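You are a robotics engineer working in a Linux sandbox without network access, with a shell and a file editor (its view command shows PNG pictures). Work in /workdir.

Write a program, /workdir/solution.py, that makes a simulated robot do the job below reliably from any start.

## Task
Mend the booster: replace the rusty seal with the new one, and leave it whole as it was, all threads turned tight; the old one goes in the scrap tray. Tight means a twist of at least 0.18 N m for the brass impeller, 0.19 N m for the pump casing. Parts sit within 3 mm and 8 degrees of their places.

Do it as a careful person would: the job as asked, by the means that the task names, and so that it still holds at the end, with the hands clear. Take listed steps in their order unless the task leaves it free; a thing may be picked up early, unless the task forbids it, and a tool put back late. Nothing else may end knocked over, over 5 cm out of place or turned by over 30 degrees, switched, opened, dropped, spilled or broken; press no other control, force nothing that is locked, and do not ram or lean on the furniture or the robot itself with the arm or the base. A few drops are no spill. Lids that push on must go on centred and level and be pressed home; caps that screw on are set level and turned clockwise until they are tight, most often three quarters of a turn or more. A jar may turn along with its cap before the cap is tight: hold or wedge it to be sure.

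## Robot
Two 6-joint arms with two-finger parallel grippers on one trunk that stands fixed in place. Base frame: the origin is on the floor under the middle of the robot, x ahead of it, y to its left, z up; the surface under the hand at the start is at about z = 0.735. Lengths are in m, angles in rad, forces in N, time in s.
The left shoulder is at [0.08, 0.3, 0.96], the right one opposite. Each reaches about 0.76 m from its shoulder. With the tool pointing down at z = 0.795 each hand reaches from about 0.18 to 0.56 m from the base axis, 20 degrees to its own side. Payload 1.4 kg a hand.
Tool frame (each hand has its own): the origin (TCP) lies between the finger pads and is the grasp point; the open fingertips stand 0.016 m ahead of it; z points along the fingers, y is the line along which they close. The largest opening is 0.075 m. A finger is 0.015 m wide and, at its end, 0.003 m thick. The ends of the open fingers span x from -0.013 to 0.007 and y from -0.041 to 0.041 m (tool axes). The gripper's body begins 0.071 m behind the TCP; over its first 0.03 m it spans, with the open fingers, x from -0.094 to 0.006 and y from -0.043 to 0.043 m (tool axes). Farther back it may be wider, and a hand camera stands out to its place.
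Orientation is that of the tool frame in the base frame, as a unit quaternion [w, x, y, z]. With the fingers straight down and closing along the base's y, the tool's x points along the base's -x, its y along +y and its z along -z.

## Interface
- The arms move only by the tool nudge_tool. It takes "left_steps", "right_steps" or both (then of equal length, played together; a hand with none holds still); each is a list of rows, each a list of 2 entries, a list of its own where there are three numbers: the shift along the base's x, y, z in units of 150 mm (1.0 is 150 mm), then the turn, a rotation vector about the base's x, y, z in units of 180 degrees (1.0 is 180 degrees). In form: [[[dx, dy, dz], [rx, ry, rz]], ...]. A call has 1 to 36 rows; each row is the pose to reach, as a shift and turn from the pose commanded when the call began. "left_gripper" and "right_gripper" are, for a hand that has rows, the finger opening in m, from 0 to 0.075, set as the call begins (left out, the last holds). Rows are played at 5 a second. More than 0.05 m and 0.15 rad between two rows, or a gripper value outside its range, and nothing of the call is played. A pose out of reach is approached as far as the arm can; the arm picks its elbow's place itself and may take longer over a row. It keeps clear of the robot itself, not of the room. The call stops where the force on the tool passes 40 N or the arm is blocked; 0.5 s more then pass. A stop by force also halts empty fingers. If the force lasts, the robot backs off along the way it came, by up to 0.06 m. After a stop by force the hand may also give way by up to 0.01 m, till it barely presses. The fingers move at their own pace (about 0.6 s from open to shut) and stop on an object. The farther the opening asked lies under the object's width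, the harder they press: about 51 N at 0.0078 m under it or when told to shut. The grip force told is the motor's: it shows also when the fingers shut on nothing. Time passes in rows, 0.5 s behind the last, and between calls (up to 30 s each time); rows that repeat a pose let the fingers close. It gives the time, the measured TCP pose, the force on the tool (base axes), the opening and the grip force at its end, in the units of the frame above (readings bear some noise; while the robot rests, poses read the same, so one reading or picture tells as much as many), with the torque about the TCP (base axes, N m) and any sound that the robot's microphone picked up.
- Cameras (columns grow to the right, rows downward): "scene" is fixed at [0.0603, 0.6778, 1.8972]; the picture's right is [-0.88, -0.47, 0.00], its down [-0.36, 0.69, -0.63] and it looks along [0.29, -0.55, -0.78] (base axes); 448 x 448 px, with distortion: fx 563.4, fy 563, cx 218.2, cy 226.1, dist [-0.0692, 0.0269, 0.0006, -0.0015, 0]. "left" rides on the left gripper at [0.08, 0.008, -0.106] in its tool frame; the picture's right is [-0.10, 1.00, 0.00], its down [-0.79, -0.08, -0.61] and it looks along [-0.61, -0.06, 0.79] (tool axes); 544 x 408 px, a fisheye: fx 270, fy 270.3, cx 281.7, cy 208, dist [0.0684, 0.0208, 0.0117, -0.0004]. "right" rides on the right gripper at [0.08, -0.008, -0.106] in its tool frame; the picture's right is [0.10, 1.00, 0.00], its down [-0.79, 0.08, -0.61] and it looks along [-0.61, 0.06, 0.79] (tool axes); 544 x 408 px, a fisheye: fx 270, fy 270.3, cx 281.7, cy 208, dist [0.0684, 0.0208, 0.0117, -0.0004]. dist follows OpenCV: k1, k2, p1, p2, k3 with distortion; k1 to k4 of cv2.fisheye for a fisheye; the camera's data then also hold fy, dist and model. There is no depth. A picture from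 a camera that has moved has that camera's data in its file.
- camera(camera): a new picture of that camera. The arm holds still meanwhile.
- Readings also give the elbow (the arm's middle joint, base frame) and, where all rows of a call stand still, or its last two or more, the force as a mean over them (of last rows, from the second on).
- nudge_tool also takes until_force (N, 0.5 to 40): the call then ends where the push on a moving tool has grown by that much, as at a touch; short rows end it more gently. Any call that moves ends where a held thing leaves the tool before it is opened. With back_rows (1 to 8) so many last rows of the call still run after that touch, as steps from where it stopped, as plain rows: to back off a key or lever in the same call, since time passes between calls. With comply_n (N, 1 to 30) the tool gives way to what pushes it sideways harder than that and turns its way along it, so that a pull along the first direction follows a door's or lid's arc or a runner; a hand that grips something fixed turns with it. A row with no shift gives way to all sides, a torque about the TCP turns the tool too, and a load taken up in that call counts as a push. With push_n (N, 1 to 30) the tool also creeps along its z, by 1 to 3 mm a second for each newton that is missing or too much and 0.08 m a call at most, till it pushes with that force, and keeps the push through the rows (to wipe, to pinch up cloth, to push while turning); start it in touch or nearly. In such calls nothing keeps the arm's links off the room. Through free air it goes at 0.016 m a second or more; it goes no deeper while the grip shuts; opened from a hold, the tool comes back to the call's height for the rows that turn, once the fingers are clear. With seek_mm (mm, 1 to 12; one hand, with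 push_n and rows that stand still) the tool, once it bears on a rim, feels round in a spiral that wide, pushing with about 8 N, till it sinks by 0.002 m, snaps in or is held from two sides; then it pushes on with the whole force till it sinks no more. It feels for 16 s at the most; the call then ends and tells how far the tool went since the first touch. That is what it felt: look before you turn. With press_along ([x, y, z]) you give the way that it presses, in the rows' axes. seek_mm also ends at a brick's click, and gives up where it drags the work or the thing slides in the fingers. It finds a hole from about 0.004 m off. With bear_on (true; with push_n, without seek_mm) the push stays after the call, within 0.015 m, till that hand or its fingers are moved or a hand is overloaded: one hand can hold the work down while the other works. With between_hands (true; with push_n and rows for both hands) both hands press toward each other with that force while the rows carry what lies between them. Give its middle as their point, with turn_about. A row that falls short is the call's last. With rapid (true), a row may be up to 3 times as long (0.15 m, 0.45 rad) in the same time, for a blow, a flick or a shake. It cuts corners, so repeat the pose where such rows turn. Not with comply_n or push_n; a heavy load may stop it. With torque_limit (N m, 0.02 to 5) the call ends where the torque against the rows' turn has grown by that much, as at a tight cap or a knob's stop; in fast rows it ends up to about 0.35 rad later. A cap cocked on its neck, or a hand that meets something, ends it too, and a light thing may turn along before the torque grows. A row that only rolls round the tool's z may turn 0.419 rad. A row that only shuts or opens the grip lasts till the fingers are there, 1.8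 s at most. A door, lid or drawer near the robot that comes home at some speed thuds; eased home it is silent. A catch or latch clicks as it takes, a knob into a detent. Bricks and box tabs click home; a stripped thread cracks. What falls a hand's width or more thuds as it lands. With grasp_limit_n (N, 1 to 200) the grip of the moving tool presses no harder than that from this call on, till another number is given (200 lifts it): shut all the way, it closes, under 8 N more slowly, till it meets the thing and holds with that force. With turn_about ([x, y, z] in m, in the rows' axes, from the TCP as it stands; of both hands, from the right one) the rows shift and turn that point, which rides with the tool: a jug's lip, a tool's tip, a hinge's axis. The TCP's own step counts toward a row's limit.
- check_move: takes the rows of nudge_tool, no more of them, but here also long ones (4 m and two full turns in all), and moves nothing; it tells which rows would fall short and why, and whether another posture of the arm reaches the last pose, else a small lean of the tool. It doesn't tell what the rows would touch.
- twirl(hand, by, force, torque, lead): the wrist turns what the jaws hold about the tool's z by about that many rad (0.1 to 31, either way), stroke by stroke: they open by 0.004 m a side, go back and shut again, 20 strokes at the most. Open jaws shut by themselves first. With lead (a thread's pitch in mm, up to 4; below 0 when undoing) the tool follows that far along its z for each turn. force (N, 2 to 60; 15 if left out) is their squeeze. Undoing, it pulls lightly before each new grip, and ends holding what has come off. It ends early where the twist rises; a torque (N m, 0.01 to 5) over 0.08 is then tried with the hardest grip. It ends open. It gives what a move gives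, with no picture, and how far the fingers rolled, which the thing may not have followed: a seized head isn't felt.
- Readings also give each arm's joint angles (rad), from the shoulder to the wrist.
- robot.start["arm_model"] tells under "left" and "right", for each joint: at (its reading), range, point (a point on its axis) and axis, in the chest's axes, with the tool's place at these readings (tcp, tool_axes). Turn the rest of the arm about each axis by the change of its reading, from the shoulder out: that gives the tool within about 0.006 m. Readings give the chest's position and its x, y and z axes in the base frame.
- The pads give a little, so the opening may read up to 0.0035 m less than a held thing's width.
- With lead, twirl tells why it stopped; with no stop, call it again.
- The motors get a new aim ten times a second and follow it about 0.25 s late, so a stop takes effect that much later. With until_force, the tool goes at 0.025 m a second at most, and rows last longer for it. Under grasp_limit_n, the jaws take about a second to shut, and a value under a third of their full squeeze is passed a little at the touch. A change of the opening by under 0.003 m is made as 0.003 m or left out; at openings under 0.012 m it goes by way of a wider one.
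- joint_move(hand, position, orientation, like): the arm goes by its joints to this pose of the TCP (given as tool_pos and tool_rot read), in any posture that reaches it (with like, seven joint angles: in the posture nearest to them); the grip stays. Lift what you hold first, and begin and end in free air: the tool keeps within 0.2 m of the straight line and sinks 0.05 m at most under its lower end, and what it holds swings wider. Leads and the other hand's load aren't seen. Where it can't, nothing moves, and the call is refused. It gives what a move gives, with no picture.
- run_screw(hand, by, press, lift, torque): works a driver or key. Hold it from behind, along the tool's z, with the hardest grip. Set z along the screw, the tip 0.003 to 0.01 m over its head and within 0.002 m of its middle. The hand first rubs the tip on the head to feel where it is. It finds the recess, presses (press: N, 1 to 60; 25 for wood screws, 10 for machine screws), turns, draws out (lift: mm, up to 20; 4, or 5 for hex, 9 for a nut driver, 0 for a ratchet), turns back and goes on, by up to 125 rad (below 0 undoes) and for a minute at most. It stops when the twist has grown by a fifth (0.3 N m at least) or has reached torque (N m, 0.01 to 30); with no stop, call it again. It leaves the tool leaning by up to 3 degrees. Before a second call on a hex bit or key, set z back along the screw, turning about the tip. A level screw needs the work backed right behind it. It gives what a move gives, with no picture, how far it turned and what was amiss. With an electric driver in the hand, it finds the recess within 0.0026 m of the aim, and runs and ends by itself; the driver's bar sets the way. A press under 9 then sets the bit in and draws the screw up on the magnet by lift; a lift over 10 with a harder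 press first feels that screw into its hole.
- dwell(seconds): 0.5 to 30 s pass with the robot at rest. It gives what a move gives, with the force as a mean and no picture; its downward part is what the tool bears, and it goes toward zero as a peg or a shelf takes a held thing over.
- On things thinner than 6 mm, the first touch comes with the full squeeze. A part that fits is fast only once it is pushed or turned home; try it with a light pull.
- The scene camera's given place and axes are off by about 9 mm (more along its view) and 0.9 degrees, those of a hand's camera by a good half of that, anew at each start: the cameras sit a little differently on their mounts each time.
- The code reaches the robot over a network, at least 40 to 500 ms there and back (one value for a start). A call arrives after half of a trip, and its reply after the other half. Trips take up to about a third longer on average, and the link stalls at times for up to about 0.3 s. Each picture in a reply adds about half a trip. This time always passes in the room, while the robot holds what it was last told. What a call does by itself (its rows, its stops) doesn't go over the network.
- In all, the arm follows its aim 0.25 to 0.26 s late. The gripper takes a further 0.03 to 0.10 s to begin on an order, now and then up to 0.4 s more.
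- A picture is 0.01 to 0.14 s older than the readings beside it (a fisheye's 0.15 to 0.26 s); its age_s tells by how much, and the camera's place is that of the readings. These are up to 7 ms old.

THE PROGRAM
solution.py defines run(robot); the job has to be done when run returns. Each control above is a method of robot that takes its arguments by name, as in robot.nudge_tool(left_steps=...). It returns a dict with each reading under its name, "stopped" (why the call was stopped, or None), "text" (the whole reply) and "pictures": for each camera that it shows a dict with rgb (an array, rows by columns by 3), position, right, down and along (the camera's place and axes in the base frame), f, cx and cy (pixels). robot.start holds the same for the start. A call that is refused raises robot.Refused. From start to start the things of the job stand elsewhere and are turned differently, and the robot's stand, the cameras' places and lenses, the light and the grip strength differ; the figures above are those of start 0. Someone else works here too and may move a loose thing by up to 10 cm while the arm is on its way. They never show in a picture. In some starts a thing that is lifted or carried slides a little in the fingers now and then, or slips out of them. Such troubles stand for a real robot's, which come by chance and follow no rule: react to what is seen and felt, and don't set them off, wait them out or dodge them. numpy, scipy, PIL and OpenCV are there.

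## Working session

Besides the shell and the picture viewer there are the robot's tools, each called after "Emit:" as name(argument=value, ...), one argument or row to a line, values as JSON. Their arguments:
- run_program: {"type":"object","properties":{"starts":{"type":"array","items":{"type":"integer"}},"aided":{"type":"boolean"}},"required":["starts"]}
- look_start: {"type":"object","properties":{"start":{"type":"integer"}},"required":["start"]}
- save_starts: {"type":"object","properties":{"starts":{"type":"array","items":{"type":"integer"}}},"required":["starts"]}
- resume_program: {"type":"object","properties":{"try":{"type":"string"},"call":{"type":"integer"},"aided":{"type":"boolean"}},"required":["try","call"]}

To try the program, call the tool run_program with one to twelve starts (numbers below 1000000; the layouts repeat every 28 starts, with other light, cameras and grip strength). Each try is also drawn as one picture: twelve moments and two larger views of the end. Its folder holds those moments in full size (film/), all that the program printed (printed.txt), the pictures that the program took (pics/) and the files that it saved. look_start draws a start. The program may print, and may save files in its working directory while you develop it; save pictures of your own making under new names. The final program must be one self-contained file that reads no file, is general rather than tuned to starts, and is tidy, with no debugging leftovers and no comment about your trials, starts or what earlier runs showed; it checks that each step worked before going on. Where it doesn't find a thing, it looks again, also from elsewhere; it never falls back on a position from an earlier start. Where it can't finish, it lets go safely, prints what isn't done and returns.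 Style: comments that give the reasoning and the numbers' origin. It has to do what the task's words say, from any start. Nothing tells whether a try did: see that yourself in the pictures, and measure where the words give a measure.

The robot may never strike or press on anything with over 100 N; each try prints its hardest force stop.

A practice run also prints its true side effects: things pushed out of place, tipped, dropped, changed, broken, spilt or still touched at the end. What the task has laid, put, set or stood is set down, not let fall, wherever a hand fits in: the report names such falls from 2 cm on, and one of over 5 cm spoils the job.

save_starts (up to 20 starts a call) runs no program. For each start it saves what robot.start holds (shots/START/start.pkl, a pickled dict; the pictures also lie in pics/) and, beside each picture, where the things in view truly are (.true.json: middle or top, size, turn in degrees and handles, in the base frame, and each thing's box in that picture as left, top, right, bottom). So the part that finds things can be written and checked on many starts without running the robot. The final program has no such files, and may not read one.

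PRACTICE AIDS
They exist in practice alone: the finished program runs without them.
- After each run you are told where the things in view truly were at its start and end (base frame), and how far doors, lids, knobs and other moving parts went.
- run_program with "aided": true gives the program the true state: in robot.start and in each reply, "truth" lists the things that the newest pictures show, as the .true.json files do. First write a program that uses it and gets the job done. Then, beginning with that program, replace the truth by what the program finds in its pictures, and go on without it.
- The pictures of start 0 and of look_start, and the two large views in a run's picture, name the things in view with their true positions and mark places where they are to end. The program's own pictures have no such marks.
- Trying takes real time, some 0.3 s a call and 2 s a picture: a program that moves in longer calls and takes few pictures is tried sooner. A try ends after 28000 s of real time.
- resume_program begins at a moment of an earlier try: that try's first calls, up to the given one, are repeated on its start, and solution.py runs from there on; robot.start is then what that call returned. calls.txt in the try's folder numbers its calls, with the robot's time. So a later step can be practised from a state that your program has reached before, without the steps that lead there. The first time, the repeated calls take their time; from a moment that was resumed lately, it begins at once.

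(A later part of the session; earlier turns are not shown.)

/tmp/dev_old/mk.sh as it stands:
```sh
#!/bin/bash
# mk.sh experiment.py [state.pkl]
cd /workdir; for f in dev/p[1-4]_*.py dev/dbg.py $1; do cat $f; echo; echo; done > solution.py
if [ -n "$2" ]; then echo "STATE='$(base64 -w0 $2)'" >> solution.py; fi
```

View /tmp/a.png

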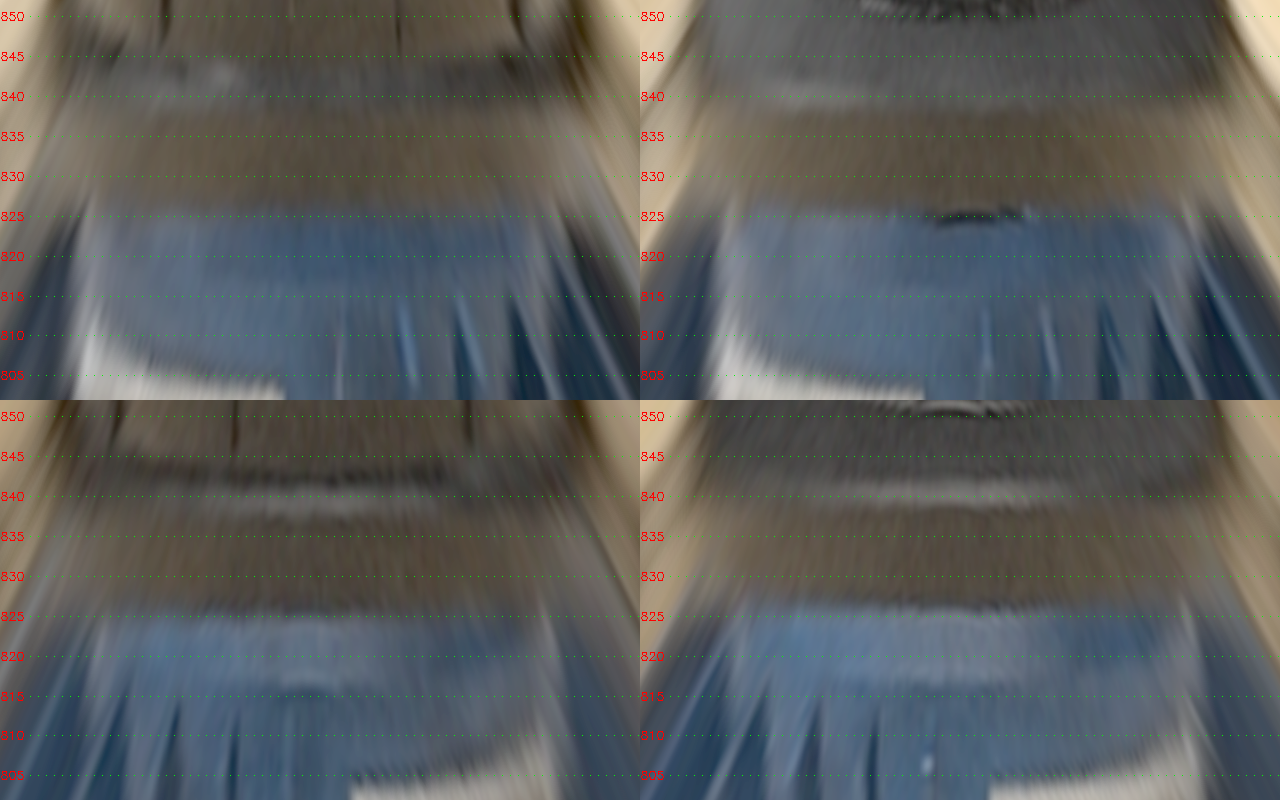

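```bash
cd /workdir/dev; wc -l *.py mk.sh; cat mk.sh; cat p1_core.py
```

```text
   29 ba.py
   46 base0.py
   74 dbg.py
   23 env.py
   27 kin.py
  251 p1_core.py
  176 p2_models.py
  171 p3_parts.py
  253 p4_arm.py
  619 p5_job.py
   31 replay.py
   14 undist.py
   27 util.py
    2 mk.sh
 1743 total
#!/bin/bash
cd /workdir; for f in dev/p[1-5]_*.py dev/dbg.py $1; do cat $f; echo; echo; done > solution.py
from functools import partial

import numpy as np
import cv2
from scipy.spatial.transform import Rotation

# ---------------------------------------------------------------- geometry

UP = np.array([0.0, 0.0, 1.0])


def rot(vector):
    return cv2.Rodrigues(np.asarray(vector, float))[0]


def rotvec(matrix):
    return Rotation.from_matrix(matrix).as_rotvec()


def pose(position=(0, 0, 0), rotation=np.eye(3)):
    frame = np.eye(4)
    frame[:3, :3], frame[:3, 3] = rotation, position
    return frame


def inv(frame):
    return pose(-frame[:3, :3].T @ frame[:3, 3], frame[:3, :3].T)


def apply(frame, points):
    return np.asarray(points, float) @ frame[:3, :3].T + frame[:3, 3]


def about(pivot, turn, shift=(0, 0, 0)):
    """The rigid motion that turns about a pivot and then shifts."""
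    matrix = rot(turn)
    return pose(np.asarray(pivot) - matrix @ pivot + shift, matrix)


def flat_pose(x, y, yaw=0.0, z=0.0):
    return pose([x, y, z], rot(UP * yaw))


def yaw_of(frame):
    """The heading of a frame whose y axis is level: that axis points a quarter turn to the left of it."""
    return np.arctan2(-frame[0, 1], frame[1, 1])


def unit(vectors):
    vectors = np.asarray(vectors, float)
    return vectors / np.maximum(np.linalg.norm(vectors, axis=-1, keepdims=True), 1e-12)


def wrap(angle, period=2 * np.pi):
    return (angle + period / 2) % period - period / 2


def heading(angle):
    return np.stack([np.cos(angle), np.sin(angle), np.zeros_like(angle)], -1)


# ---------------------------------------------------------------- pictures

BRIGHT, WARM, COLOUR = range(3)
BOARD, PLATE, SCREWS, FLANGE, OUTLINE, HOLE, DETAIL = range(7)
GAMMA = 2.2


def contrast(change, channel, sign):
    """How far a change of colour goes the expected way: in brightness, in warmth, or any way at all."""
    red, green, blue = np.moveaxis(change, -1, 0)
    return np.where(channel == COLOUR, np.sqrt((change**2).mean(-1)),
                    sign * np.where(channel == BRIGHT, (red + green + blue) / 3, red - 0.5 * (green + blue)))


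class Picture:
    """A picture with its lens, and the channels in which edges are sought."""

    def __init__(self, data):
        self.data = data
        # A lens blurs light, not grey levels: edges lie true only where the gamma is undone.
        self.light = cv2.GaussianBlur((np.asarray(data["rgb"], np.float32) / 255)**GAMMA, (0, 0), 0.6)
        self.rgb = 255 * self.light**(1 / GAMMA)
        self.height, self.width = self.rgb.shape[:2]
        self.focal = np.array([data["f"], data.get("fy", data["f"])])
        self.centre = np.array([data["cx"], data["cy"]])
        self.given = pose(data["position"], Rotation.from_matrix(
            np.column_stack([data["right"], data["down"], data["along"]])).as_matrix())
        self.hidden = np.zeros((self.height, self.width), np.uint8)
        # Brightness, warmth and redness as logarithms, so that exposure and colour cast only add a constant.
        red, green, blue = np.moveaxis(np.log(self.rgb + 10), -1, 0)
        self.tones = np.stack([(red + green + blue) / 3, red - blue, red - green], -1)

    def project(self, points):
        """Pixels of points given in the camera's frame."""
        k = self.data["dist"]
        x, y, z = np.moveaxis(points, -1, 0)
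        off = np.maximum(np.hypot(x, y), 1e-9)
        angle = np.arctan2(off, z)
        if self.data["model"] == "fisheye":
            a = np.minimum(angle, 1.6)
            radius = a * (1 + k[0] * a**2 + k[1] * a**4 + k[2] * a**6 + k[3] * a**8)
        else:
            a = np.tan(np.minimum(angle, 0.9))
            radius = a * (1 + k[0] * a**2 + k[1] * a**4)
        return np.stack([x, y], -1) * (radius / off)[..., None] * self.focal + self.centre

    def rays(self, pixels):
        """Unit rays in the camera's frame through pixels of a fisheye."""
        plane = (np.asarray(pixels, float) - self.centre) / self.focal
        radius = np.maximum(np.linalg.norm(plane, axis=-1), 1e-9)
        a, k = np.linspace(0, 1.5, 600), self.data["dist"]
        angle = np.interp(radius, a * (1 + k[0] * a**2 + k[1] * a**4 + k[2] * a**6 + k[3] * a**8), a)
        return np.concatenate([plane * (np.sin(angle) / radius)[..., None], np.cos(angle)[..., None]], -1)

    def sample(self, pixels, image=None):
        image = self.rgb if image is None else image
        flat = np.asarray(pixels, np.float32).reshape(-1, 2)
        rows = -(-len(flat) // 1000) or 1
        grid = np.zeros((rows * 1000, 2), np.float32)
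        grid[:len(flat)] = flat
        values = cv2.remap(image, grid.reshape(rows, 1000, 2), None, cv2.INTER_LINEAR,
                           borderMode=cv2.BORDER_REPLICATE)
        return values.reshape(rows * 1000, -1)[:len(flat)].reshape(np.shape(pixels)[:-1] + image.shape[2:])

    def shows(self, pixels, margin=3):
        inside = ((pixels >= margin) & (pixels < np.array([self.width, self.height]) - 1 - margin)).all(-1)
        return inside & (self.sample(pixels, self.hidden) == 0)

    def hide(self, points, margin):
        """Mask the convex outline of points given in the camera's frame."""
        hull = cv2.convexHull(np.round(self.project(points)).astype(np.int32).reshape(-1, 2))
        cv2.fillConvexPoly(self.hidden, hull, 255)
        cv2.polylines(self.hidden, [hull], True, 255, 2 * margin + 1)

    def wood_tone(self):
        """The board's tone, in a picture from above: it makes up the warmest quarter."""
        tones = self.tones[self.hidden == 0]
        return np.median(tones[tones[:, 1] > np.percentile(tones[:, 1], 75)], 0)

    def edge_offsets(self, pixels, normals, channel, sign, reach):
        """How far along each normal the best edge lies, and how strong it is."""
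        steps = np.arange(-reach - 2, reach + 2.01, 0.5)
        across = normals[:, ::-1] * [1, -1]
        line = pixels[:, None] + steps[:, None] * normals[:, None]
        light = sum(self.sample(line + k * across[:, None], self.light) for k in (-1, 0, 1)) / 3
        each = np.arange(len(pixels))

        def slopes(colour):
            slope = ((colour[:, 4:] - colour[:, :-4]) + 2 * (colour[:, 3:-1] - colour[:, 1:-3])) / 4
            return contrast(slope, channel[:, None], sign[:, None])

        strength, linear = slopes(255 * light**(1 / GAMMA)), slopes(light)
        steps = steps[2:-2]
        peak = (strength[:, 1:-1] >= strength[:, :-2]) & (strength[:, 1:-1] > strength[:, 2:])
        merit = np.where(peak, strength[:, 1:-1], 0) * np.exp(-0.5 * (steps[1:-1] / (0.9 * reach))**2)
        best = merit.argmax(1) + 1
        found = np.where(merit.max(1) > 0, strength[each, best], 0)
        near = np.clip(best[:, None] + np.arange(-2, 3), 1, len(steps) - 2)
        best = near[each, linear[each[:, None], near].argmax(1)]
        a, b, c = (linear[each, best + k] for k in (-1, 0, 1))
        fine = np.clip(0.5 * (a - c) / np.minimum(a - 2 * b + c, -1e-9), -0.5, 0.5)
        return steps[best] + 0.5 * fine, found


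class Edges:
    """Points on a body's edges: place, tangent, a direction that leads across the edge, and what is
    expected that way (a channel, and +1 if it rises, -1 if it falls)."""

    def __init__(self):
        self.parts = []

    def add(self, points, tangents, across, channel, sign=1, group=0, weight=1.0):
        shape = np.shape(points)
        self.parts.append([np.asarray(points, float), np.broadcast_to(tangents, shape), np.broadcast_to(across, shape)]
                          + [np.broadcast_to(value, shape[:1]) for value in (channel, sign, group, weight)])

    def line(self, start, end, count, *what, **more):
        share = (np.arange(count)[:, None] + 0.5) / count
        start, end = np.asarray(start, float), np.asarray(end, float)
        self.add(start + share * (end - start), unit(end - start), *what, **more)

    def arrays(self):
        return [np.concatenate(column) for column in zip(*self.parts)]


def edge_pixels(picture, place, edges):
    """The visible edge points with their pixels and the edges' normals in the picture.

    `place(points, group)` takes points to the camera's frame.
    """
    points, tangents, across, channel, sign, group, weight = edges.arrays()
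    pixels, ahead, beside = (picture.project(place(points + 2e-4 * way, group)) for way in (0, tangents, across))
    normals = unit(ahead - pixels)[:, ::-1] * [1, -1]
    normals *= np.sign(((beside - pixels) * normals).sum(1))[:, None]
    seen = picture.shows(pixels)
    return [column[seen] for column in (points, pixels, normals, channel, sign, group, weight)]


class Fit:
    """Pulls a body's edges onto the edges of a picture.

    `frame` is the first guess of the body's pose in the camera's frame, and `model(eye)` gives its edges as seen
    from a place in its own frame. `spread` tells how far the guess may be off: three shifts and three turns about
    `pivot`, in the body's axes; three more entries let the BOARD's edges slide and turn under the rest.
    `reaches` says how many pixels are searched in each round.
    """

    def __init__(self, picture, frame, model, spread, reaches, pivot=(0, 0, 0), start=()):
        self.guess, self.pivot, spread = frame, np.asarray(pivot, float), np.asarray(spread, float)
        count = len(spread)
        x = np.r_[start, np.zeros(count - len(start))]
        self.good, self.group, self.doubt = np.zeros(0), np.zeros(0), spread
        for reach in reaches:
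            edges = model(inv(self.body(x))[:3, 3])
            points, pixels, normals, channel, sign, group, weight = edge_pixels(picture, partial(self.place, x), edges)
            if len(points) < 8:
                break
            offsets, strength = picture.edge_offsets(pixels, normals, channel, sign, reach)
            # The pictures' grain gives slopes of up to 2 grey levels a pixel.
            trust = np.clip((strength - 1.5) / 4, 0, 1)
            nudged = np.stack([self.place(y, points, group) for y in x + 1e-5 * np.eye(count)])
            slopes = (((picture.project(nudged) - pixels) * normals).sum(-1) / 1e-5).T * spread
            step = np.zeros(count)
            for scale in np.geomspace(reach, max(0.25 * reach, 0.45), 5):
                left = offsets - slopes @ step
                weights = weight * trust / (1 + (left / scale)**2)**2 / max(0.25 * reach, 0.6)**2
                information = slopes.T @ (slopes * weights[:, None]) + np.eye(count)
                step = np.linalg.solve(information, slopes.T @ (weights * offsets) - x / spread)
            x = x + step * spread
            self.good, self.group = trust * np.exp(-0.5 * ((offsets - slopes @ step) / 0.8)**2), group
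            self.doubt = np.sqrt(np.diag(np.linalg.inv(information))) * spread
            self.debug = points, pixels, normals, offsets, offsets - slopes @ step, self.good, group  # DEV
        self.x, self.frame = x, self.body(x)
        self.merit = self.good.sum() - 0.5 * ((x / spread)**2).sum()

    def body(self, x):
        return self.guess @ about(self.pivot, x[3:6], x[:3])

    def place(self, x, points, group):
        if len(x) > 6:
            points = np.where((group == BOARD)[:, None], apply(flat_pose(*x[6:]), points), points)
        return apply(self.body(x), points)

    def count(self, *groups):
        """How many points of these groups of edges, or of all, are in view."""
        return np.isin(self.group, groups or self.group).sum()

    def share(self, *groups):
        """The share of them that lies on an edge of the picture."""
        return self.good[np.isin(self.group, groups or self.group)].sum() / max(self.count(*groups), 1)
```

```bash
cd /workdir/dev; cat p2_models.py; cat p3_parts.py
```

```text
# ---------------------------------------------------------------- the hand as its camera sees it

MAX_OPEN = 0.075
# Outline of a finger in the tool's frame, its pad at y = 0: the pad's far edge, then the finger's back.
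PAD_EDGE = np.array([[0.0049, 0, 0.0166], [-0.0081, 0, 0.0153], [-0.0463, 0, -0.0420]])
BACK_EDGE = np.array([[0.0070, 0.0022, 0.0159], [0.0088, 0.0061, -0.0144], [0.0106, 0.0173, -0.0461]])


def nominal_mount(side):
    """The camera's pose in the tool's frame; side is +1 for the left hand, -1 for the right."""
    along = unit([-0.6093, -0.0597 * side, 0.7907])
    right = np.array([-0.0975 * side, 0.9952, 0])
    right = unit(right - along * (right @ along))
    return pose([0.0795, 0.0078 * side, -0.106], np.column_stack([right, np.cross(along, right), along]))


def finger_outline(finger, width):
    return [(edge + [0, width / 2, 0]) * [1, finger, 1] for edge in (PAD_EDGE, BACK_EDGE)]


def gripper_edges(side):
    """The open gripper's outline, which is dark against all that lies behind it."""
    edges = Edges()
    for finger in (-1, 1):
        pad, back = finger_outline(finger, MAX_OPEN)
        edges.line(pad[0], pad[1], 4, [0, -finger, 0.3], BRIGHT)
        edges.line(pad[1], 0.1 * pad[1] + 0.9 * pad[2], 22, [0, -finger, 0], BRIGHT)
        edges.line(back[0], back[1], 14, [0, finger, 0], BRIGHT)
        edges.line(back[1], back[2], 16, [0, finger, 0], BRIGHT)
        edges.line((2 * pad[0] + back[0]) / 3, (pad[0] + 2 * back[0]) / 3, 2, UP, BRIGHT)
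    edges.line([0.005, 0.008 * side, -0.0621], [0.005, 0.022 * side, -0.0621], 8, UP, BRIGHT)
    edges.line([0.005, -0.016 * side, -0.0722], [0.005, -0.002 * side, -0.0722], 8, UP, BRIGHT)
    return edges


def fit_mount(picture, side):
    """Fit the open fingers' outline, which tells the camera's true pose on the tool."""
    mount = nominal_mount(side)
    edges = gripper_edges(side)
    fits = [Fit(picture, inv(mount), lambda eye: edges, [0.0035] * 3 + [0.005] * 3, [14, 8, 5, 3, 2, 2],
                mount[:3, 3], [dx, dy, dz, 0, 0, 0])
            for dx, dz in ((0.004, 0.004), (-0.004, -0.004), (0.004, -0.004), (-0.004, 0.004))
            for dy in (-0.005, 0, 0.005)]
    return max(fits, key=lambda fit: fit.merit)


def hide_gripper(picture, mount, width):
    to_camera = inv(mount)
    for finger in (-1, 1):
        pad, back = finger_outline(finger, width)
        root = np.array([[0.011, width / 2 + 0.02, -0.06], [0.011, width / 2, -0.06],
                         [-0.06, width / 2, -0.065]]) * [1, finger, 1]
        picture.hide(apply(to_camera, np.vstack([pad[:2], back[:2], (pad[1] + pad[2]) / 2])), 2)
        picture.hide(apply(to_camera, np.vstack([pad[1:], back[1:], root])), 2)
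    body = [[0.008, y, z] for y in np.linspace(-0.06, 0.06, 7) for z in (-0.059, -0.15)]
    picture.hide(apply(to_camera, body), 2)


# ---------------------------------------------------------------- shapes
# All sizes are measured in pictures of the things. The world's frame is the board's: its origin is on the floor
# under the board's middle. The pump's frame has its origin on the floor under the shaft. A loose part's frame has
# its origin in the middle of its underside and z along its axis.

TABLE_Z, BOARD_Z = 0.735, 0.747
BOARD_HALF = np.array([0.165, 0.44])
PLATE_HALF, PLATE_Z = np.array([0.0599, 0.0648]), 0.7543
MOTOR_Z, COLLAR_Z, SHAFT_Z = 0.79, 0.847, 0.870
ALL, NEAR, FAR, SIDES = range(4)
G = dict(r_o=0.01645, r_z=0.8419, s_r=0.0128, s_r0=0.013, s_rs=0.0128, s_b=0.0069, s_z=0.020, s_z1=0.015,
         t_x=0.045, t_y=0.055, t_z=0.024, t_z0=0.0, t_x0=0.043, t_y0=0.053)


def clear_of(points, eye, cylinders):
    """Which points the eye sees past upright cylinders (x, y, radius, bottom, top)."""
    seen = np.ones(len(points), bool)
    way = eye - points
    flat = np.maximum((way[:, :2]**2).sum(1), 1e-12)
    rise = np.where(np.abs(way[:, 2]) < 1e-9, 1e-9, way[:, 2])
    for x, y, radius, bottom, top in cylinders:
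        ends = np.sort(np.stack([(bottom - points[:, 2]) / rise, (top - points[:, 2]) / rise]), 0)
        first, last = np.maximum(ends[0], 0), np.minimum(ends[1], 1)
        offset = points[:, :2] - [x, y]
        nearest = np.clip(-(offset * way[:, :2]).sum(1) / flat, first, np.maximum(first, last))
        seen &= (first >= last) | (np.linalg.norm(offset + nearest[:, None] * way[:, :2], axis=1) > radius)
    return seen


def rectangle_sides(half, frame=np.eye(4)):
    corners = apply(frame, np.array([[1, -1, 0], [1, 1, 0], [-1, 1, 0], [-1, -1, 0]]) * [half[0], half[1], 0])
    return [(corners[k], corners[(k + 1) % 4], frame[:3, :3] @ heading(k * np.pi / 2)) for k in range(4)]


def tangent_angle(eye, radius):
    return np.arccos(min(radius / max(np.linalg.norm(eye[:2]), 1e-6), 1))


def add_rim(edges, eye, radius, z, arc, channel, sign, group, hidden_by=(), weight=1.0):
    """A circle about the axis, or an arc of it between the outline's two sides; `sign` holds outward."""
    half = tangent_angle(eye, radius)
    first, last = {ALL: (0, 2 * np.pi), NEAR: (-half, half), FAR: (half, 2 * np.pi - half)}[arc]
    count = max(int((last - first) * np.sqrt(radius) * 70), 1)
    out = heading(np.arctan2(eye[1], eye[0]) + first + (last - first) * (np.arange(count) + 0.5) / count)
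    points = radius * out + z * UP
    seen = clear_of(points, eye, [(0, 0, *cylinder) for cylinder in hidden_by])
    edges.add(points[seen], np.cross(UP, out[seen]), out[seen], channel, sign, group, weight)


def add_sides(edges, eye, radius, bottom, top, channel, sign, group=OUTLINE):
    """The two lines where a cylinder's wall turns away from the eye."""
    for turn in (-1, 1):
        out = heading(np.arctan2(eye[1], eye[0]) + turn * tangent_angle(eye, radius))
        edges.line(radius * out + bottom * UP, radius * out + top * UP, int((top - bottom) / 0.0018) + 1,
                   out, channel, sign, group)


def bench_edges(eye, board, stack, g=G):
    """Edges of the pump's body and of the board, whose pose is given in the pump's frame.

    `stack` lists what sits on the pump as cylinders (radius, bottom, top).
    """
    edges = Edges()
    for start, end, out in rectangle_sides(BOARD_HALF, board):
        level = UP * (TABLE_Z if (eye - start) @ out > 0 else BOARD_Z)
        edges.line(start + level, end + level, int(np.linalg.norm(end - start) / 0.008), out, WARM, -1, BOARD, 0.5)
    for start, end, out in rectangle_sides(PLATE_HALF):
        level = UP * (BOARD_Z if (eye - start) @ out > 0 else PLATE_Z)
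        edges.line(start + level, end + level, 40, out, BRIGHT, 1, PLATE)
    ring = heading(np.arange(10) * np.pi / 5)
    for centre in np.array([[1, 1, 1], [1, -1, 1], [-1, 1, 1], [-1, -1, 1]]) * [0.0493, 0.0543, 0.7577]:
        far = ring[ring @ unit((eye - centre) * [1, 1, 0]) < 0.4]
        edges.add(centre + 0.0032 * far, np.cross(UP, far), far, BRIGHT, -1, SCREWS)
    columns = edges.arrays()
    seen = clear_of(columns[0], eye, [(0, 0, 0.045, 0.753, 0.847), (0.06, 0, 0.016, 0.82, 0.845)]
                    + [(0, 0, radius + 0.003, bottom, top) for radius, bottom, top in stack])
    edges.parts = [[column[seen] for column in columns]]
    add_sides(edges, eye, 0.042, 0.826, 0.837, BRIGHT, 1, FLANGE)
    # The bright ring round the seal's seat, as far as the collar and the parts leave it in view.
    if all(radius < 0.03 for radius, _, _ in stack) and eye[2] - 0.841 > 0.5 * np.linalg.norm(eye[:2]):
        add_rim(edges, eye, g['r_o'], g['r_z'], ALL, BRIGHT, -1, DETAIL, [(0.007, 0.84, 0.871), *stack])
    return edges


def bench_guesses(picture, camera, motor, stack):
    """Poses of the camera in the pump's frame that best lay the board's outline on the border of the wood.

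    `camera` is its pose by the readings, whose turn may be 7 degrees off; `motor` is the ray on which it sees
    the pump's blue motor. For each turn that is tried, that ray tells where the camera stands.
    """
    points, _, normals, _, _, group, _ = edge_pixels(picture, lambda points, _: apply(inv(camera), points),
                                                     bench_edges(camera[:3, 3], np.eye(4), stack))
    outline = group <= PLATE
    points, normals = points[outline], normals[outline] * np.where(group[outline] == BOARD, 1, -1)[:, None]
    turns = grid([0.12, 0.12, 0.12], 0.02)
    rotations = Rotation.from_rotvec(turns).as_matrix() @ camera[:3, :3]
    rays = rotations @ motor
    eyes = MOTOR_Z * UP + rays * (camera[2, 3] - MOTOR_Z) / rays[:, 2:]
    pixels = picture.project(np.einsum("kji,knj->kni", rotations, points - eyes[:, None]))
    wood = np.clip(cv2.GaussianBlur(picture.tones[..., 1], (0, 0), 2), -0.5, 0)
    score = ((picture.sample(pixels - 5 * normals, wood) - picture.sample(pixels + 5 * normals, wood))
             * picture.shows(pixels)).sum(1)
    return [pose(eyes[k], rotations[k]) for k in best_apart(score, turns, 0.05, 4)]


def grid(reach, step):
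    """Shifts that fill a box of half sizes `reach`."""
    axes = [np.arange(-round(half / step), round(half / step) + 1) * step for half in reach]
    return np.stack(np.meshgrid(*axes), -1).reshape(-1, 3)


def best_apart(score, places, distance, count):
    """The best scores' indices, with no two places nearer than the distance."""
    score, best = np.array(score, float), []
    while len(best) < count and np.isfinite(score).any():
        best.append(score.argmax())
        score[np.linalg.norm(places - places[best[-1]], axis=1) < distance] = -np.inf
    return best
def casing_edges(eye):
    edges = Edges()
    add_rim(edges, eye, 0.0412, 0, NEAR, BRIGHT, 1, OUTLINE)
    add_sides(edges, eye, 0.0412, 0.004, 0.038, BRIGHT, 1)
    add_rim(edges, eye, 0.0404, 0.0474, FAR, BRIGHT, 1, OUTLINE, [(0.025, 0.05, 0.072), (0.034, 0.05, 0.059)])
    add_rim(edges, eye, 0.012, 0.0715, ALL, WARM, 1, HOLE)
    add_rim(edges, eye, 0.015, 0.0715, ALL, WARM, -1, HOLE)
    corners = 0.0235 * heading(np.arange(7) * np.pi / 3) + 0.071 * UP
    for start, end in zip(corners, corners[1:]):
        out = unit((start + end) * [1, 1, 0])
        edges.line(start, end, 10, out, BRIGHT if (eye - start) @ out < 0 else COLOUR, 1, DETAIL)
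    return edges


def diffuser_edges(eye):
    edges = Edges()
    add_rim(edges, eye, 0.0305, 0, NEAR, COLOUR, 1, OUTLINE)
    add_sides(edges, eye, 0.0305, 0.002, 0.038, COLOUR, 1)
    add_rim(edges, eye, 0.0305, 0.0393, FAR, COLOUR, 1, OUTLINE, [(0.017, 0.039, 0.049)])
    add_rim(edges, eye, 0.0305, 0.0387, NEAR, COLOUR, 1, DETAIL, weight=0.3)
    add_rim(edges, eye, 0.012, 0.0478, ALL, BRIGHT, 1, HOLE)
    return edges


def impeller_edges(eye):
    edges = Edges()
    add_rim(edges, eye, 0.026, 0, NEAR, COLOUR, 1, OUTLINE, weight=2)
    add_rim(edges, eye, 0.00445, 0.0139, ALL, BRIGHT, 1, HOLE)
    add_rim(edges, eye, 0.0088, 0.0139, ALL, BRIGHT, -1, DETAIL, weight=0.5)
    return edges


def new_seal_edges(eye, g=G):
    edges = Edges()
    add_rim(edges, eye, g['s_r0'], 0, NEAR, COLOUR, 1, OUTLINE)
    add_sides(edges, eye, g['s_rs'], 0.0, 0.02, COLOUR, 1)
    add_rim(edges, eye, g['s_r'], g['s_z1'], NEAR, WARM, -1, DETAIL, weight=0.5)
    add_rim(edges, eye, g['s_r'], g['s_z'], ALL, COLOUR, 1, DETAIL)
    add_rim(edges, eye, g['s_b'], g['s_z'], ALL, WARM, 1, HOLE)
    return edges


def rusty_seal_edges(eye):
    edges = Edges()
    add_rim(edges, eye, 0.0127, 0, NEAR, COLOUR, 1, OUTLINE)
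    add_sides(edges, eye, 0.0129, 0.002, 0.02, COLOUR, 1)
    add_rim(edges, eye, 0.0129, 0.0197, FAR, COLOUR, 1, OUTLINE)
    add_rim(edges, eye, 0.0063, 0.0197, ALL, WARM, 1, HOLE)
    return edges


# ---------------------------------------------------------------- finding things by their colours

# Bounds on brightness, warmth and redness, each less that of the wood in the same light, and how soft they are.
DARK = (-9, -9, -9), (-0.65, 0.15, 0.1)
GREY = (-0.55, -0.62, -0.24), (9, -0.2, 0.0)
STEEL = (-1.6, -0.62, -0.24), (9, -0.12, 0.02)
BRASS = (-9, 0.33, -0.1), (9, 9, 0.48)
BLUISH = (-9, -9, -9), (-0.3, -0.62, 0.0)
MOTOR = (-9, -9, -9), (-0.3, -0.85, -0.33)
RUST = (-9, -0.1, 0.11), (-0.45, 0.5, 0.42)
RED = (-9, -0.1, 0.42), (9, 9, 9)
SOFTNESS = np.array([0.25, 0.15, 0.07])
MOTOR_PROBES = [(0.04, 0.772, NEAR, MOTOR, 1), (0.04, 0.805, NEAR, MOTOR, 1), (0.038, MOTOR_Z, SIDES, MOTOR, 1),
                (0.055, 0.754, NEAR, MOTOR, -1), (0.042, 0.84, NEAR, MOTOR, -1), (0.052, MOTOR_Z, SIDES, MOTOR, -1)]
TRAY_PROBES = [(0.02, 0.012, ALL, RED, 1), (0.04, 0.015, ALL, RED, 2), (0.072, 0.015, ALL, RED, -1)]
PROBE_ANGLES = {ALL: np.arange(8) * np.pi / 4, NEAR: np.linspace(-0.9, 0.9, 5), SIDES: np.array([-1.45, 1.45])}


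def colour_scores(picture, frames, probes):
    """How well a round thing's colours fit at each of its poses in the camera's frame: 1 at best.

    A probe is (radius, height, arc, colour, weight); a negative weight says that the colour has ended there.
    """
    turn, shift = frames[:, :3, :3], frames[:, :3, 3]
    eye = -np.einsum("kji,kj->ki", turn, shift)
    score = np.zeros(len(frames))
    for radius, z, arc, (low, high), weight in probes:
        points = radius * heading(np.arctan2(eye[:, 1], eye[:, 0])[:, None] + PROBE_ANGLES[arc]) + z * UP
        pixels = picture.project(np.einsum("kij,knj->kni", turn, points) + shift[:, None])
        tones = picture.sample(pixels, picture.tones)
        match = np.clip((np.minimum(tones - low, high - tones) / SOFTNESS).min(-1) + 0.5, 0, 1)
        seen = picture.shows(pixels)
        score += weight * (match * seen).sum(1) / np.maximum(seen.sum(1), 0.7 * seen.shape[1])
    return score / sum(probe[-1] for probe in probes if probe[-1] > 0)


def edge_scores(picture, frames, edges):
    """The share of a thing's edges that has a fitting contrast across it, for each of its poses."""
    points, tangents, across, channel, sign = (column[::2] for column in edges.arrays()[:5])
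    pixels, ahead, beside = (picture.project(np.einsum("kij,nj->kni", frames[:, :3, :3], points + 2e-4 * way)
                                             + frames[:, None, :3, 3]) for way in (0, tangents, across))
    normals = unit(ahead - pixels)[..., ::-1] * [1, -1]
    normals *= 2 * np.sign(((beside - pixels) * normals).sum(-1))[..., None]
    rise = contrast(picture.sample(pixels + normals) - picture.sample(pixels - normals), channel, sign)
    return (np.clip(rise / 25, -0.3, 1) * picture.shows(pixels)).mean(1)


def shifted(frame, shifts):
    """Copies of a pose, moved along the outer frame's axes."""
    frames = np.tile(frame, (len(shifts), 1, 1))
    frames[:, :3, 3] += shifts
    return frames


class Part:
    """A loose part: its looks, how it is held and how it sits in the pump."""

    def __init__(self, name, edges, probes, radius, height, seat, width, opening, squeeze, grip_height,
                 ledges=(), turns=0, lead=0.0):
        self.name, self.edges, self.probes, self.radius, self.height = name, edges, probes, radius, height
        self.seat, self.ledges, self.turns, self.lead = seat, ledges, turns, lead
        self.width, self.opening, self.squeeze, self.grip_height = width, opening, squeeze, grip_height
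        self.pick_height = max(grip_height, TIPS + 0.0005)
        self.frame, self.on_pump, self.depth, self.quality = None, True, 1.0, np.inf

    def hull(self):
        ring = self.radius * heading(np.arange(16) * np.pi / 8)
        return np.vstack([ring, ring + self.height * UP])

    def fit(self, picture, frame, spread, reaches=(4, 3, 2, 2)):
        fit = Fit(picture, frame, self.edges, spread, reaches, UP * self.height / 2)
        fit.colour = colour_scores(picture, fit.frame[None], self.probes)[0]
        fit.quality = fit.share() + 0.4 * fit.colour
        fit.sound = fit.share() > 0.4 and fit.colour > 0.35
        return fit

    def find(self, picture, frames, spread, penalty=0.0):
        """The best fit that grows out of these poses in the camera's frame, or None if the part isn't there.

        The colours tell roughly where it may be; around each such place the edges pick the poses worth a fit.
        """
        penalty = np.broadcast_to(penalty, len(frames))
        colours = colour_scores(picture, frames, self.probes)
        middles = frames[:, :3, 3] + frames[:, :3, 2] * self.height / 2
        best, most = None, 0.0
        for seed in best_apart(np.where(colours > 0.3, colours, -np.inf), middles, 0.025, 3):
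            near = np.flatnonzero((np.linalg.norm(middles - middles[seed], axis=1) < 0.025)
                                  & (colours > 0.6 * colours[seed]))
            near = near[np.argsort(-colours[near])[:2500]]
            scores = edge_scores(picture, frames[near], self.edges(inv(frames[seed])[:3, 3]))
            for k in near[best_apart(scores + 0.3 * colours[near] - penalty[near], middles[near], 0.0025, 5)]:
                fit = self.fit(picture, frames[k], spread)
                if fit.sound and fit.quality - penalty[k] > most:
                    best, most = fit, fit.quality - penalty[k]
        return best


def make_parts():
    casing = Part("casing", casing_edges,
                  [(0.04, 0.008, NEAR, DARK, 1), (0.04, 0.03, NEAR, DARK, 1), (0.036, 0.05, ALL, DARK, 1),
                   (0.019, 0.071, ALL, DARK, 1), (0.0135, 0.0715, ALL, DARK, -0.7), (0.046, 0.025, SIDES, DARK, -1),
                   (0.045, -0.002, NEAR, DARK, -0.5)],
                  0.041, 0.072, 0.840, 0.0395, MAX_OPEN, 200, 0.068, (0.879,), 2, 0.003)
    diffuser = Part("diffuser", diffuser_edges,
                    [(0.0305, 0.006, NEAR, GREY, 0.5), (0.0305, 0.025, NEAR, GREY, 1), (0.026, 0.04, ALL, GREY, 1.5),
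                     (0.036, 0.02, SIDES, GREY, -0.7), (0.034, -0.002, NEAR, GREY, -0.7)],
                    0.0305, 0.048, 0.839, 0.0602, MAX_OPEN, 30, 0.033, (0.871, 0.847))
    impeller = Part("impeller", impeller_edges,
                    [(0.023, 0.002, NEAR, BRASS, 1), (0.016, 0.006, ALL, BRASS, 1), (0.022, 0.003, SIDES, BRASS, 1),
                     (0.03, 0, NEAR, BRASS, -1), (0.031, 0.002, SIDES, BRASS, -0.5)],
                    0.026, 0.014, 0.859, 0.0502, 0.07, 32, 0.008, (0.870,), 3, 0.00125)
    rusty = Part("rusty seal", rusty_seal_edges,
                 [(0.0127, 0.003, NEAR, RUST, 1), (0.013, 0.016, NEAR, RUST, 1), (0.0105, 0.02, ALL, RUST, 1),
                  (0.016, 0.008, SIDES, RUST, -0.5), (0.0155, -0.001, NEAR, RUST, -0.5)],
                 0.013, 0.02, 0.839, 0.0248, 0.04, 30, 0.018)
    new = Part("new seal", new_seal_edges,
               [(0.003, 0.02, ALL, BLUISH, 1), (0.01, 0.02, ALL, STEEL, 0.7), (0.01, 0.02, ALL, BLUISH, -0.7),
                (0.012, 0.009, NEAR, STEEL, 0.3)],
               0.013, 0.02, 0.839, 0.0248, 0.044, 30, 0.0175, (0.870, 0.858))
    return casing, diffuser, impeller, rusty, new
```

```bash
cd /workdir/dev; cat p4_arm.py
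```

```text
# ---------------------------------------------------------------- one arm

# The middle of the pads' ends in the tool's frame, and how much lower the tilted hand's fingertips reach.
PADS, TIPS = np.array([-0.002, 0, 0.007]), 0.0135


class Trouble(Exception):
    """A step that can't be finished."""


class Slipped(Exception):
    """The held part has left the fingers."""


def gap(target, frame):
    """Shift and turn, in the outer frame's axes, that take a pose to the target."""
    return np.r_[target[:3, 3] - frame[:3, 3], rotvec(target[:3, :3] @ frame[:3, :3].T)]


def moved(frame, change):
    return pose(frame[:3, 3] + change[:3], rot(change[3:]) @ frame[:3, :3])


def raised(frame, height):
    return pose(frame[:3, 3] + height * UP, frame[:3, :3])


def grasp_pose(point, yaw, tilt):
    """The tool's pose that has its pads at a point, the fingers pointing down and, by `tilt`, along `yaw`."""
    rotation = rot(UP * yaw) @ rot([0, -tilt, 0]) @ np.diag([-1.0, 1, -1])
    return pose(np.asarray(point) - rotation @ PADS, rotation)


class Kinematics:
    """The arm's six joints, as robot.start describes them."""

    def __init__(self, model, chest):
        real = [k for k, axis in enumerate(model["axis"]) if np.any(axis)]
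        self.home, self.limits = np.array(model["at"])[real], np.array(model["range"])[real]
        self.points, self.axes = np.array(model["point"])[real] + chest, unit(np.array(model["axis"])[real])
        self.tool = pose(np.array(model["tcp"]) + chest,
                         Rotation.from_matrix(np.array(model["tool_axes"]).T).as_matrix())

    def forward(self, angles):
        """The tool's pose and its Jacobian."""
        frame, axes, points = np.eye(4), [], []
        for point, axis, angle in zip(self.points, self.axes, angles - self.home):
            axes.append(frame[:3, :3] @ axis)
            points.append(apply(frame, point))
            frame = frame @ about(point, axis * angle)
        frame = frame @ self.tool
        return frame, np.vstack([np.cross(axes, frame[:3, 3] - points).T, np.transpose(axes)])

    def inverse(self, target, angles, offsets=np.zeros(6)):
        """The joint angles nearest to `angles` that reach the target, and by how much they miss it."""
        for _ in range(40):
            frame, jacobian = self.forward(angles)
            miss = gap(target, frame)
            if np.linalg.norm(miss) < 2e-5:
                break
            step = np.linalg.solve(jacobian.T @ jacobian + 5e-5 * np.eye(6), jacobian.T @ miss)
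            angles = np.clip(angles + step * min(1, 0.4 / np.abs(step).max()), *(self.limits.T + offsets))
        return angles, np.linalg.norm(miss)


class Arm:
    """Moves a hand to true poses in the world's frame.

    The readings come from the motors, whose zeros are off by degrees. Every picture that shows the board gives
    the tool's true pose; from these come the joints' offsets, and the newest one corrects what they leave over.
    """

    def __init__(self, robot, name):
        self.robot, self.name, self.side = robot, name, 1 if name == "left" else -1
        self.kinematics = Kinematics(robot.start["arm_model"][name], np.array(robot.start["chest position"]))
        self.angles = self.kinematics.home
        self.take(robot.start)
        self.command = self.read
        self.mount, self.wood = nominal_mount(self.side), np.zeros(3)
        self.offsets, self.shift, self.rest = np.zeros(6), np.zeros(3), np.zeros(6)
        self.fixes = []
        # What the hand holds, and that part's pose in the tool's frame.
        self.part, self.hold = None, np.eye(4)

    def take(self, reply):
        self.reply = reply
        w, *xyz = reply[self.name + "_tool_rot"]
        self.read = pose(reply[self.name + "_tool_pos"], Rotation.from_quat([*xyz, w]).as_matrix())
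        self.angles = self.kinematics.inverse(self.read, self.angles)[0]
        self.twist, self.width = reply[self.name + "_ft_torque"][2], reply[self.name + "_width"]

    def true_pose(self, angles):
        frame = self.kinematics.forward(angles + self.offsets)[0]
        return moved(frame, self.rest + np.r_[self.shift, 0, 0, 0])

    @property
    def tool(self):
        """Where the tool truly is."""
        return self.true_pose(self.angles)

    @property
    def aim(self):
        """Where it would truly be if it followed its command exactly."""
        return self.true_pose(self.kinematics.inverse(self.command, self.angles)[0])

    @property
    def load(self):
        """Where the held part truly is."""
        return self.tool @ self.hold

    def radial(self, point):
        """The heading from the shoulder to a point."""
        way = point[:2] - (self.kinematics.points[0] + self.shift)[:2]
        return np.arctan2(way[1], way[0])

    def angles_for(self, target, near):
        angles, miss = self.kinematics.inverse(moved(target, -self.rest - np.r_[self.shift, 0, 0, 0]),
                                               near + self.offsets, self.offsets)
        return angles - self.offsets, miss

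    def reaches(self, *targets):
        """Whether the arm gets to all these poses with 3 degrees to spare in every joint."""
        angles = np.r_[self.radial(targets[0][:3, 3]), 0.8, 1.4, 0.6, np.pi / 2, 0]
        for target in targets:
            angles, miss = self.angles_for(target, angles)
            if miss > 5e-4 or np.abs(angles[:, None] - self.kinematics.limits).min() < 0.05 or angles[2] < 0.3:
                return False
            # By check_move, the robot keeps the fingers and the camera this far from its stand and its shoulder;
            # a centimetre is added for the corrections to a command.
            tool = self.kinematics.forward(angles)[0]
            x, y, z = apply(tool, nominal_mount(self.side)[:3, 3])
            if (tool[0, 3] < 0.225 or np.hypot(max(x - 0.14, 0), max(z - 0.825, 0)) < 0.06
                    or np.hypot(x - 0.06, abs(y) - 0.3) < 0.095):
                return False
        return True

    def learn(self, tool, doubt):
        """Take in a true pose of the tool, known to within `doubt`; None is for an arm that is under strain."""
        if doubt is not None:
            # The joints' offsets explain a pose to about 1.2 mm and 0.3 degrees.
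            self.fixes = self.fixes[-30:] + [(self.angles, tool, 1 / np.hypot(doubt, np.repeat([0.0012, 0.005], 3)))]
            # The offsets of the big joints are under a degree, those of the wrist up to five.
            prior = np.diag(1 / np.array([0.015, 0.015, 0.015, 0.05, 0.05, 0.05, 1, 1, 0.01])**2)
            for _ in range(3):
                information, pull = prior.copy(), -prior @ np.r_[self.offsets, 0, 0, self.shift[2]]
                for angles, seen, weight in self.fixes:
                    frame, jacobian = self.kinematics.forward(angles + self.offsets)
                    slopes = np.hstack([jacobian, np.eye(6)[:, :3]]) * weight[:, None]
                    information += slopes.T @ slopes
                    pull += slopes.T @ ((gap(seen, frame) - np.r_[self.shift, 0, 0, 0]) * weight)
                step = np.linalg.solve(information, pull)
                self.offsets, self.shift = self.offsets + step[:6], self.shift + step[6:]
        self.rest = np.zeros(6)
        self.rest = gap(tool, self.tool)

    def picture(self):
        picture = Picture(self.robot.camera(camera=self.name)["pictures"][self.name])
        picture.tones -= self.wood
        hide_gripper(picture, self.mount, self.width)
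        return picture

    def play(self, poses, grip=None, **options):
        """Play true poses as rows; tells why the call was stopped, if it was."""
        angles, commands = self.angles, []
        for target in poses:
            angles = self.angles_for(target, angles)[0]
            commands.append(self.kinematics.forward(angles)[0])
        return self.send(commands, grip, **options)

    def send(self, commands, grip=None, **options):
        rows, last = [], self.command
        for command in commands:
            change = gap(command, last)
            count = max(1, int(np.ceil(max(np.linalg.norm(change[:3]) / 0.045, np.linalg.norm(change[3:]) / 0.14))))
            rows += [moved(last, change * k / count) for k in range(1, count + 1)]
            last = command
        for first in range(0, len(rows), 36):
            batch = rows[first:first + 36]
            changes = [gap(row, self.command) for row in batch]
            call = {self.name + "_steps": [[(c[:3] / 0.15).tolist(), (c[3:] / np.pi).tolist()] for c in changes]}
            if grip is not None:
                call[self.name + "_gripper"] = float(np.clip(grip, 0, MAX_OPEN))
            self.take(self.robot.nudge_tool(**call, **options))
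            stop = self.reply["stopped"] or next((key for key in self.reply if "out of reach" in key), None)
            self.command = self.read if stop else batch[-1]
            if self.part and (self.width < self.part.width - 0.008 or "left the tool" in (stop or "")):
                raise Slipped
            if stop:
                return stop
        return None

    def go(self, *targets, step=0.025, grip=None):
        """Move in straight lines through free air."""
        rows = [self.aim]
        for target in targets:
            start = rows[-1]
            change = gap(target, start)
            count = max(1, int(np.ceil(max(np.linalg.norm(change[:3]) / step, np.linalg.norm(change[3:]) / 0.1))))
            rows += [moved(start, change * k / count) for k in range(1, count + 1)]
        stop = self.play(rows[1:] + rows[-1:], grip)
        if stop:
            raise Trouble(f"the {self.name} arm was stopped on its way: {stop}")

    def shut(self, part):
        """Grip a part; tells whether something of its width is between the pads."""
        self.send([self.command] * 7, 0, grasp_limit_n=part.squeeze)
        return -0.003 < self.width - part.width < 0.002

    def relax(self):
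        """Take the strain out of the arm, so that it doesn't spring away when the fingers open."""
        self.send([self.read] * 2)

    def let_go(self, width):
        self.part, self.hold = None, np.eye(4)
        self.send([self.command] * 3, width)

    def steer(self, change):
        """The command's pose after a change of the held part's pose, or of the empty tool's."""
        return moved(self.aim @ self.hold, change) @ inv(self.hold)

    def settle(self, target, tolerance):
        """Bring the held part, or the empty tool, to a pose in free air.

        Friction lets the joints rest up to 4 mm short of their aim; a fading wiggle shakes that out.
        """
        for _ in range(3):
            miss = gap(target, self.load)
            if np.linalg.norm(miss[:2]) < tolerance and abs(miss[2]) < 0.0025:
                break
            wiggle = np.r_[0.6 * np.cross(UP, heading(self.radial(target[:3, 3]))) + UP, 0, 0, 0]
            self.play([self.steer(miss + 0.001 * size * wiggle) for size in (5, 5, -4, -4, 3, 3, -2, -2, 1, 1, 0, 0)])

    def lower(self, target, step, tolerance=np.inf, guided=False):
        """Bring the held part, or the empty tool, straight down to a pose; False if it comes to bear before.

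        Each step makes up for the sideways miss that the readings show, and waits if that is over `tolerance`.
        The arm is a spring of 1 N a millimetre, so it bears lightly once it trails 3 mm more than it did in free air.
        """
        lags, waits = [], 0
        gain = np.zeros(6) if guided else np.array([0.8, 0.8, 0, 0.4, 0.4, 0.4])
        for _ in range(60):
            height, miss = self.load[2, 3], gap(target, self.load)
            if miss[2] > -0.001:
                return True
            if height - (self.aim @ self.hold)[2, 3] > max(lags, default=0.006) + 0.003:
                return False
            waits = waits + 1 if np.linalg.norm(miss[:2]) > tolerance else 0
            drop = 0 if 0 < waits < 4 else min(step, max(-miss[2], 0.002))
            if self.play([self.steer(gain * miss - np.r_[0, 0, drop, 0, 0, 0])] * 2):
                return False
            if drop and height - self.load[2, 3] > 0.6 * drop:
                lags.append(self.load[2, 3] - (self.aim @ self.hold)[2, 3])
        return False
```

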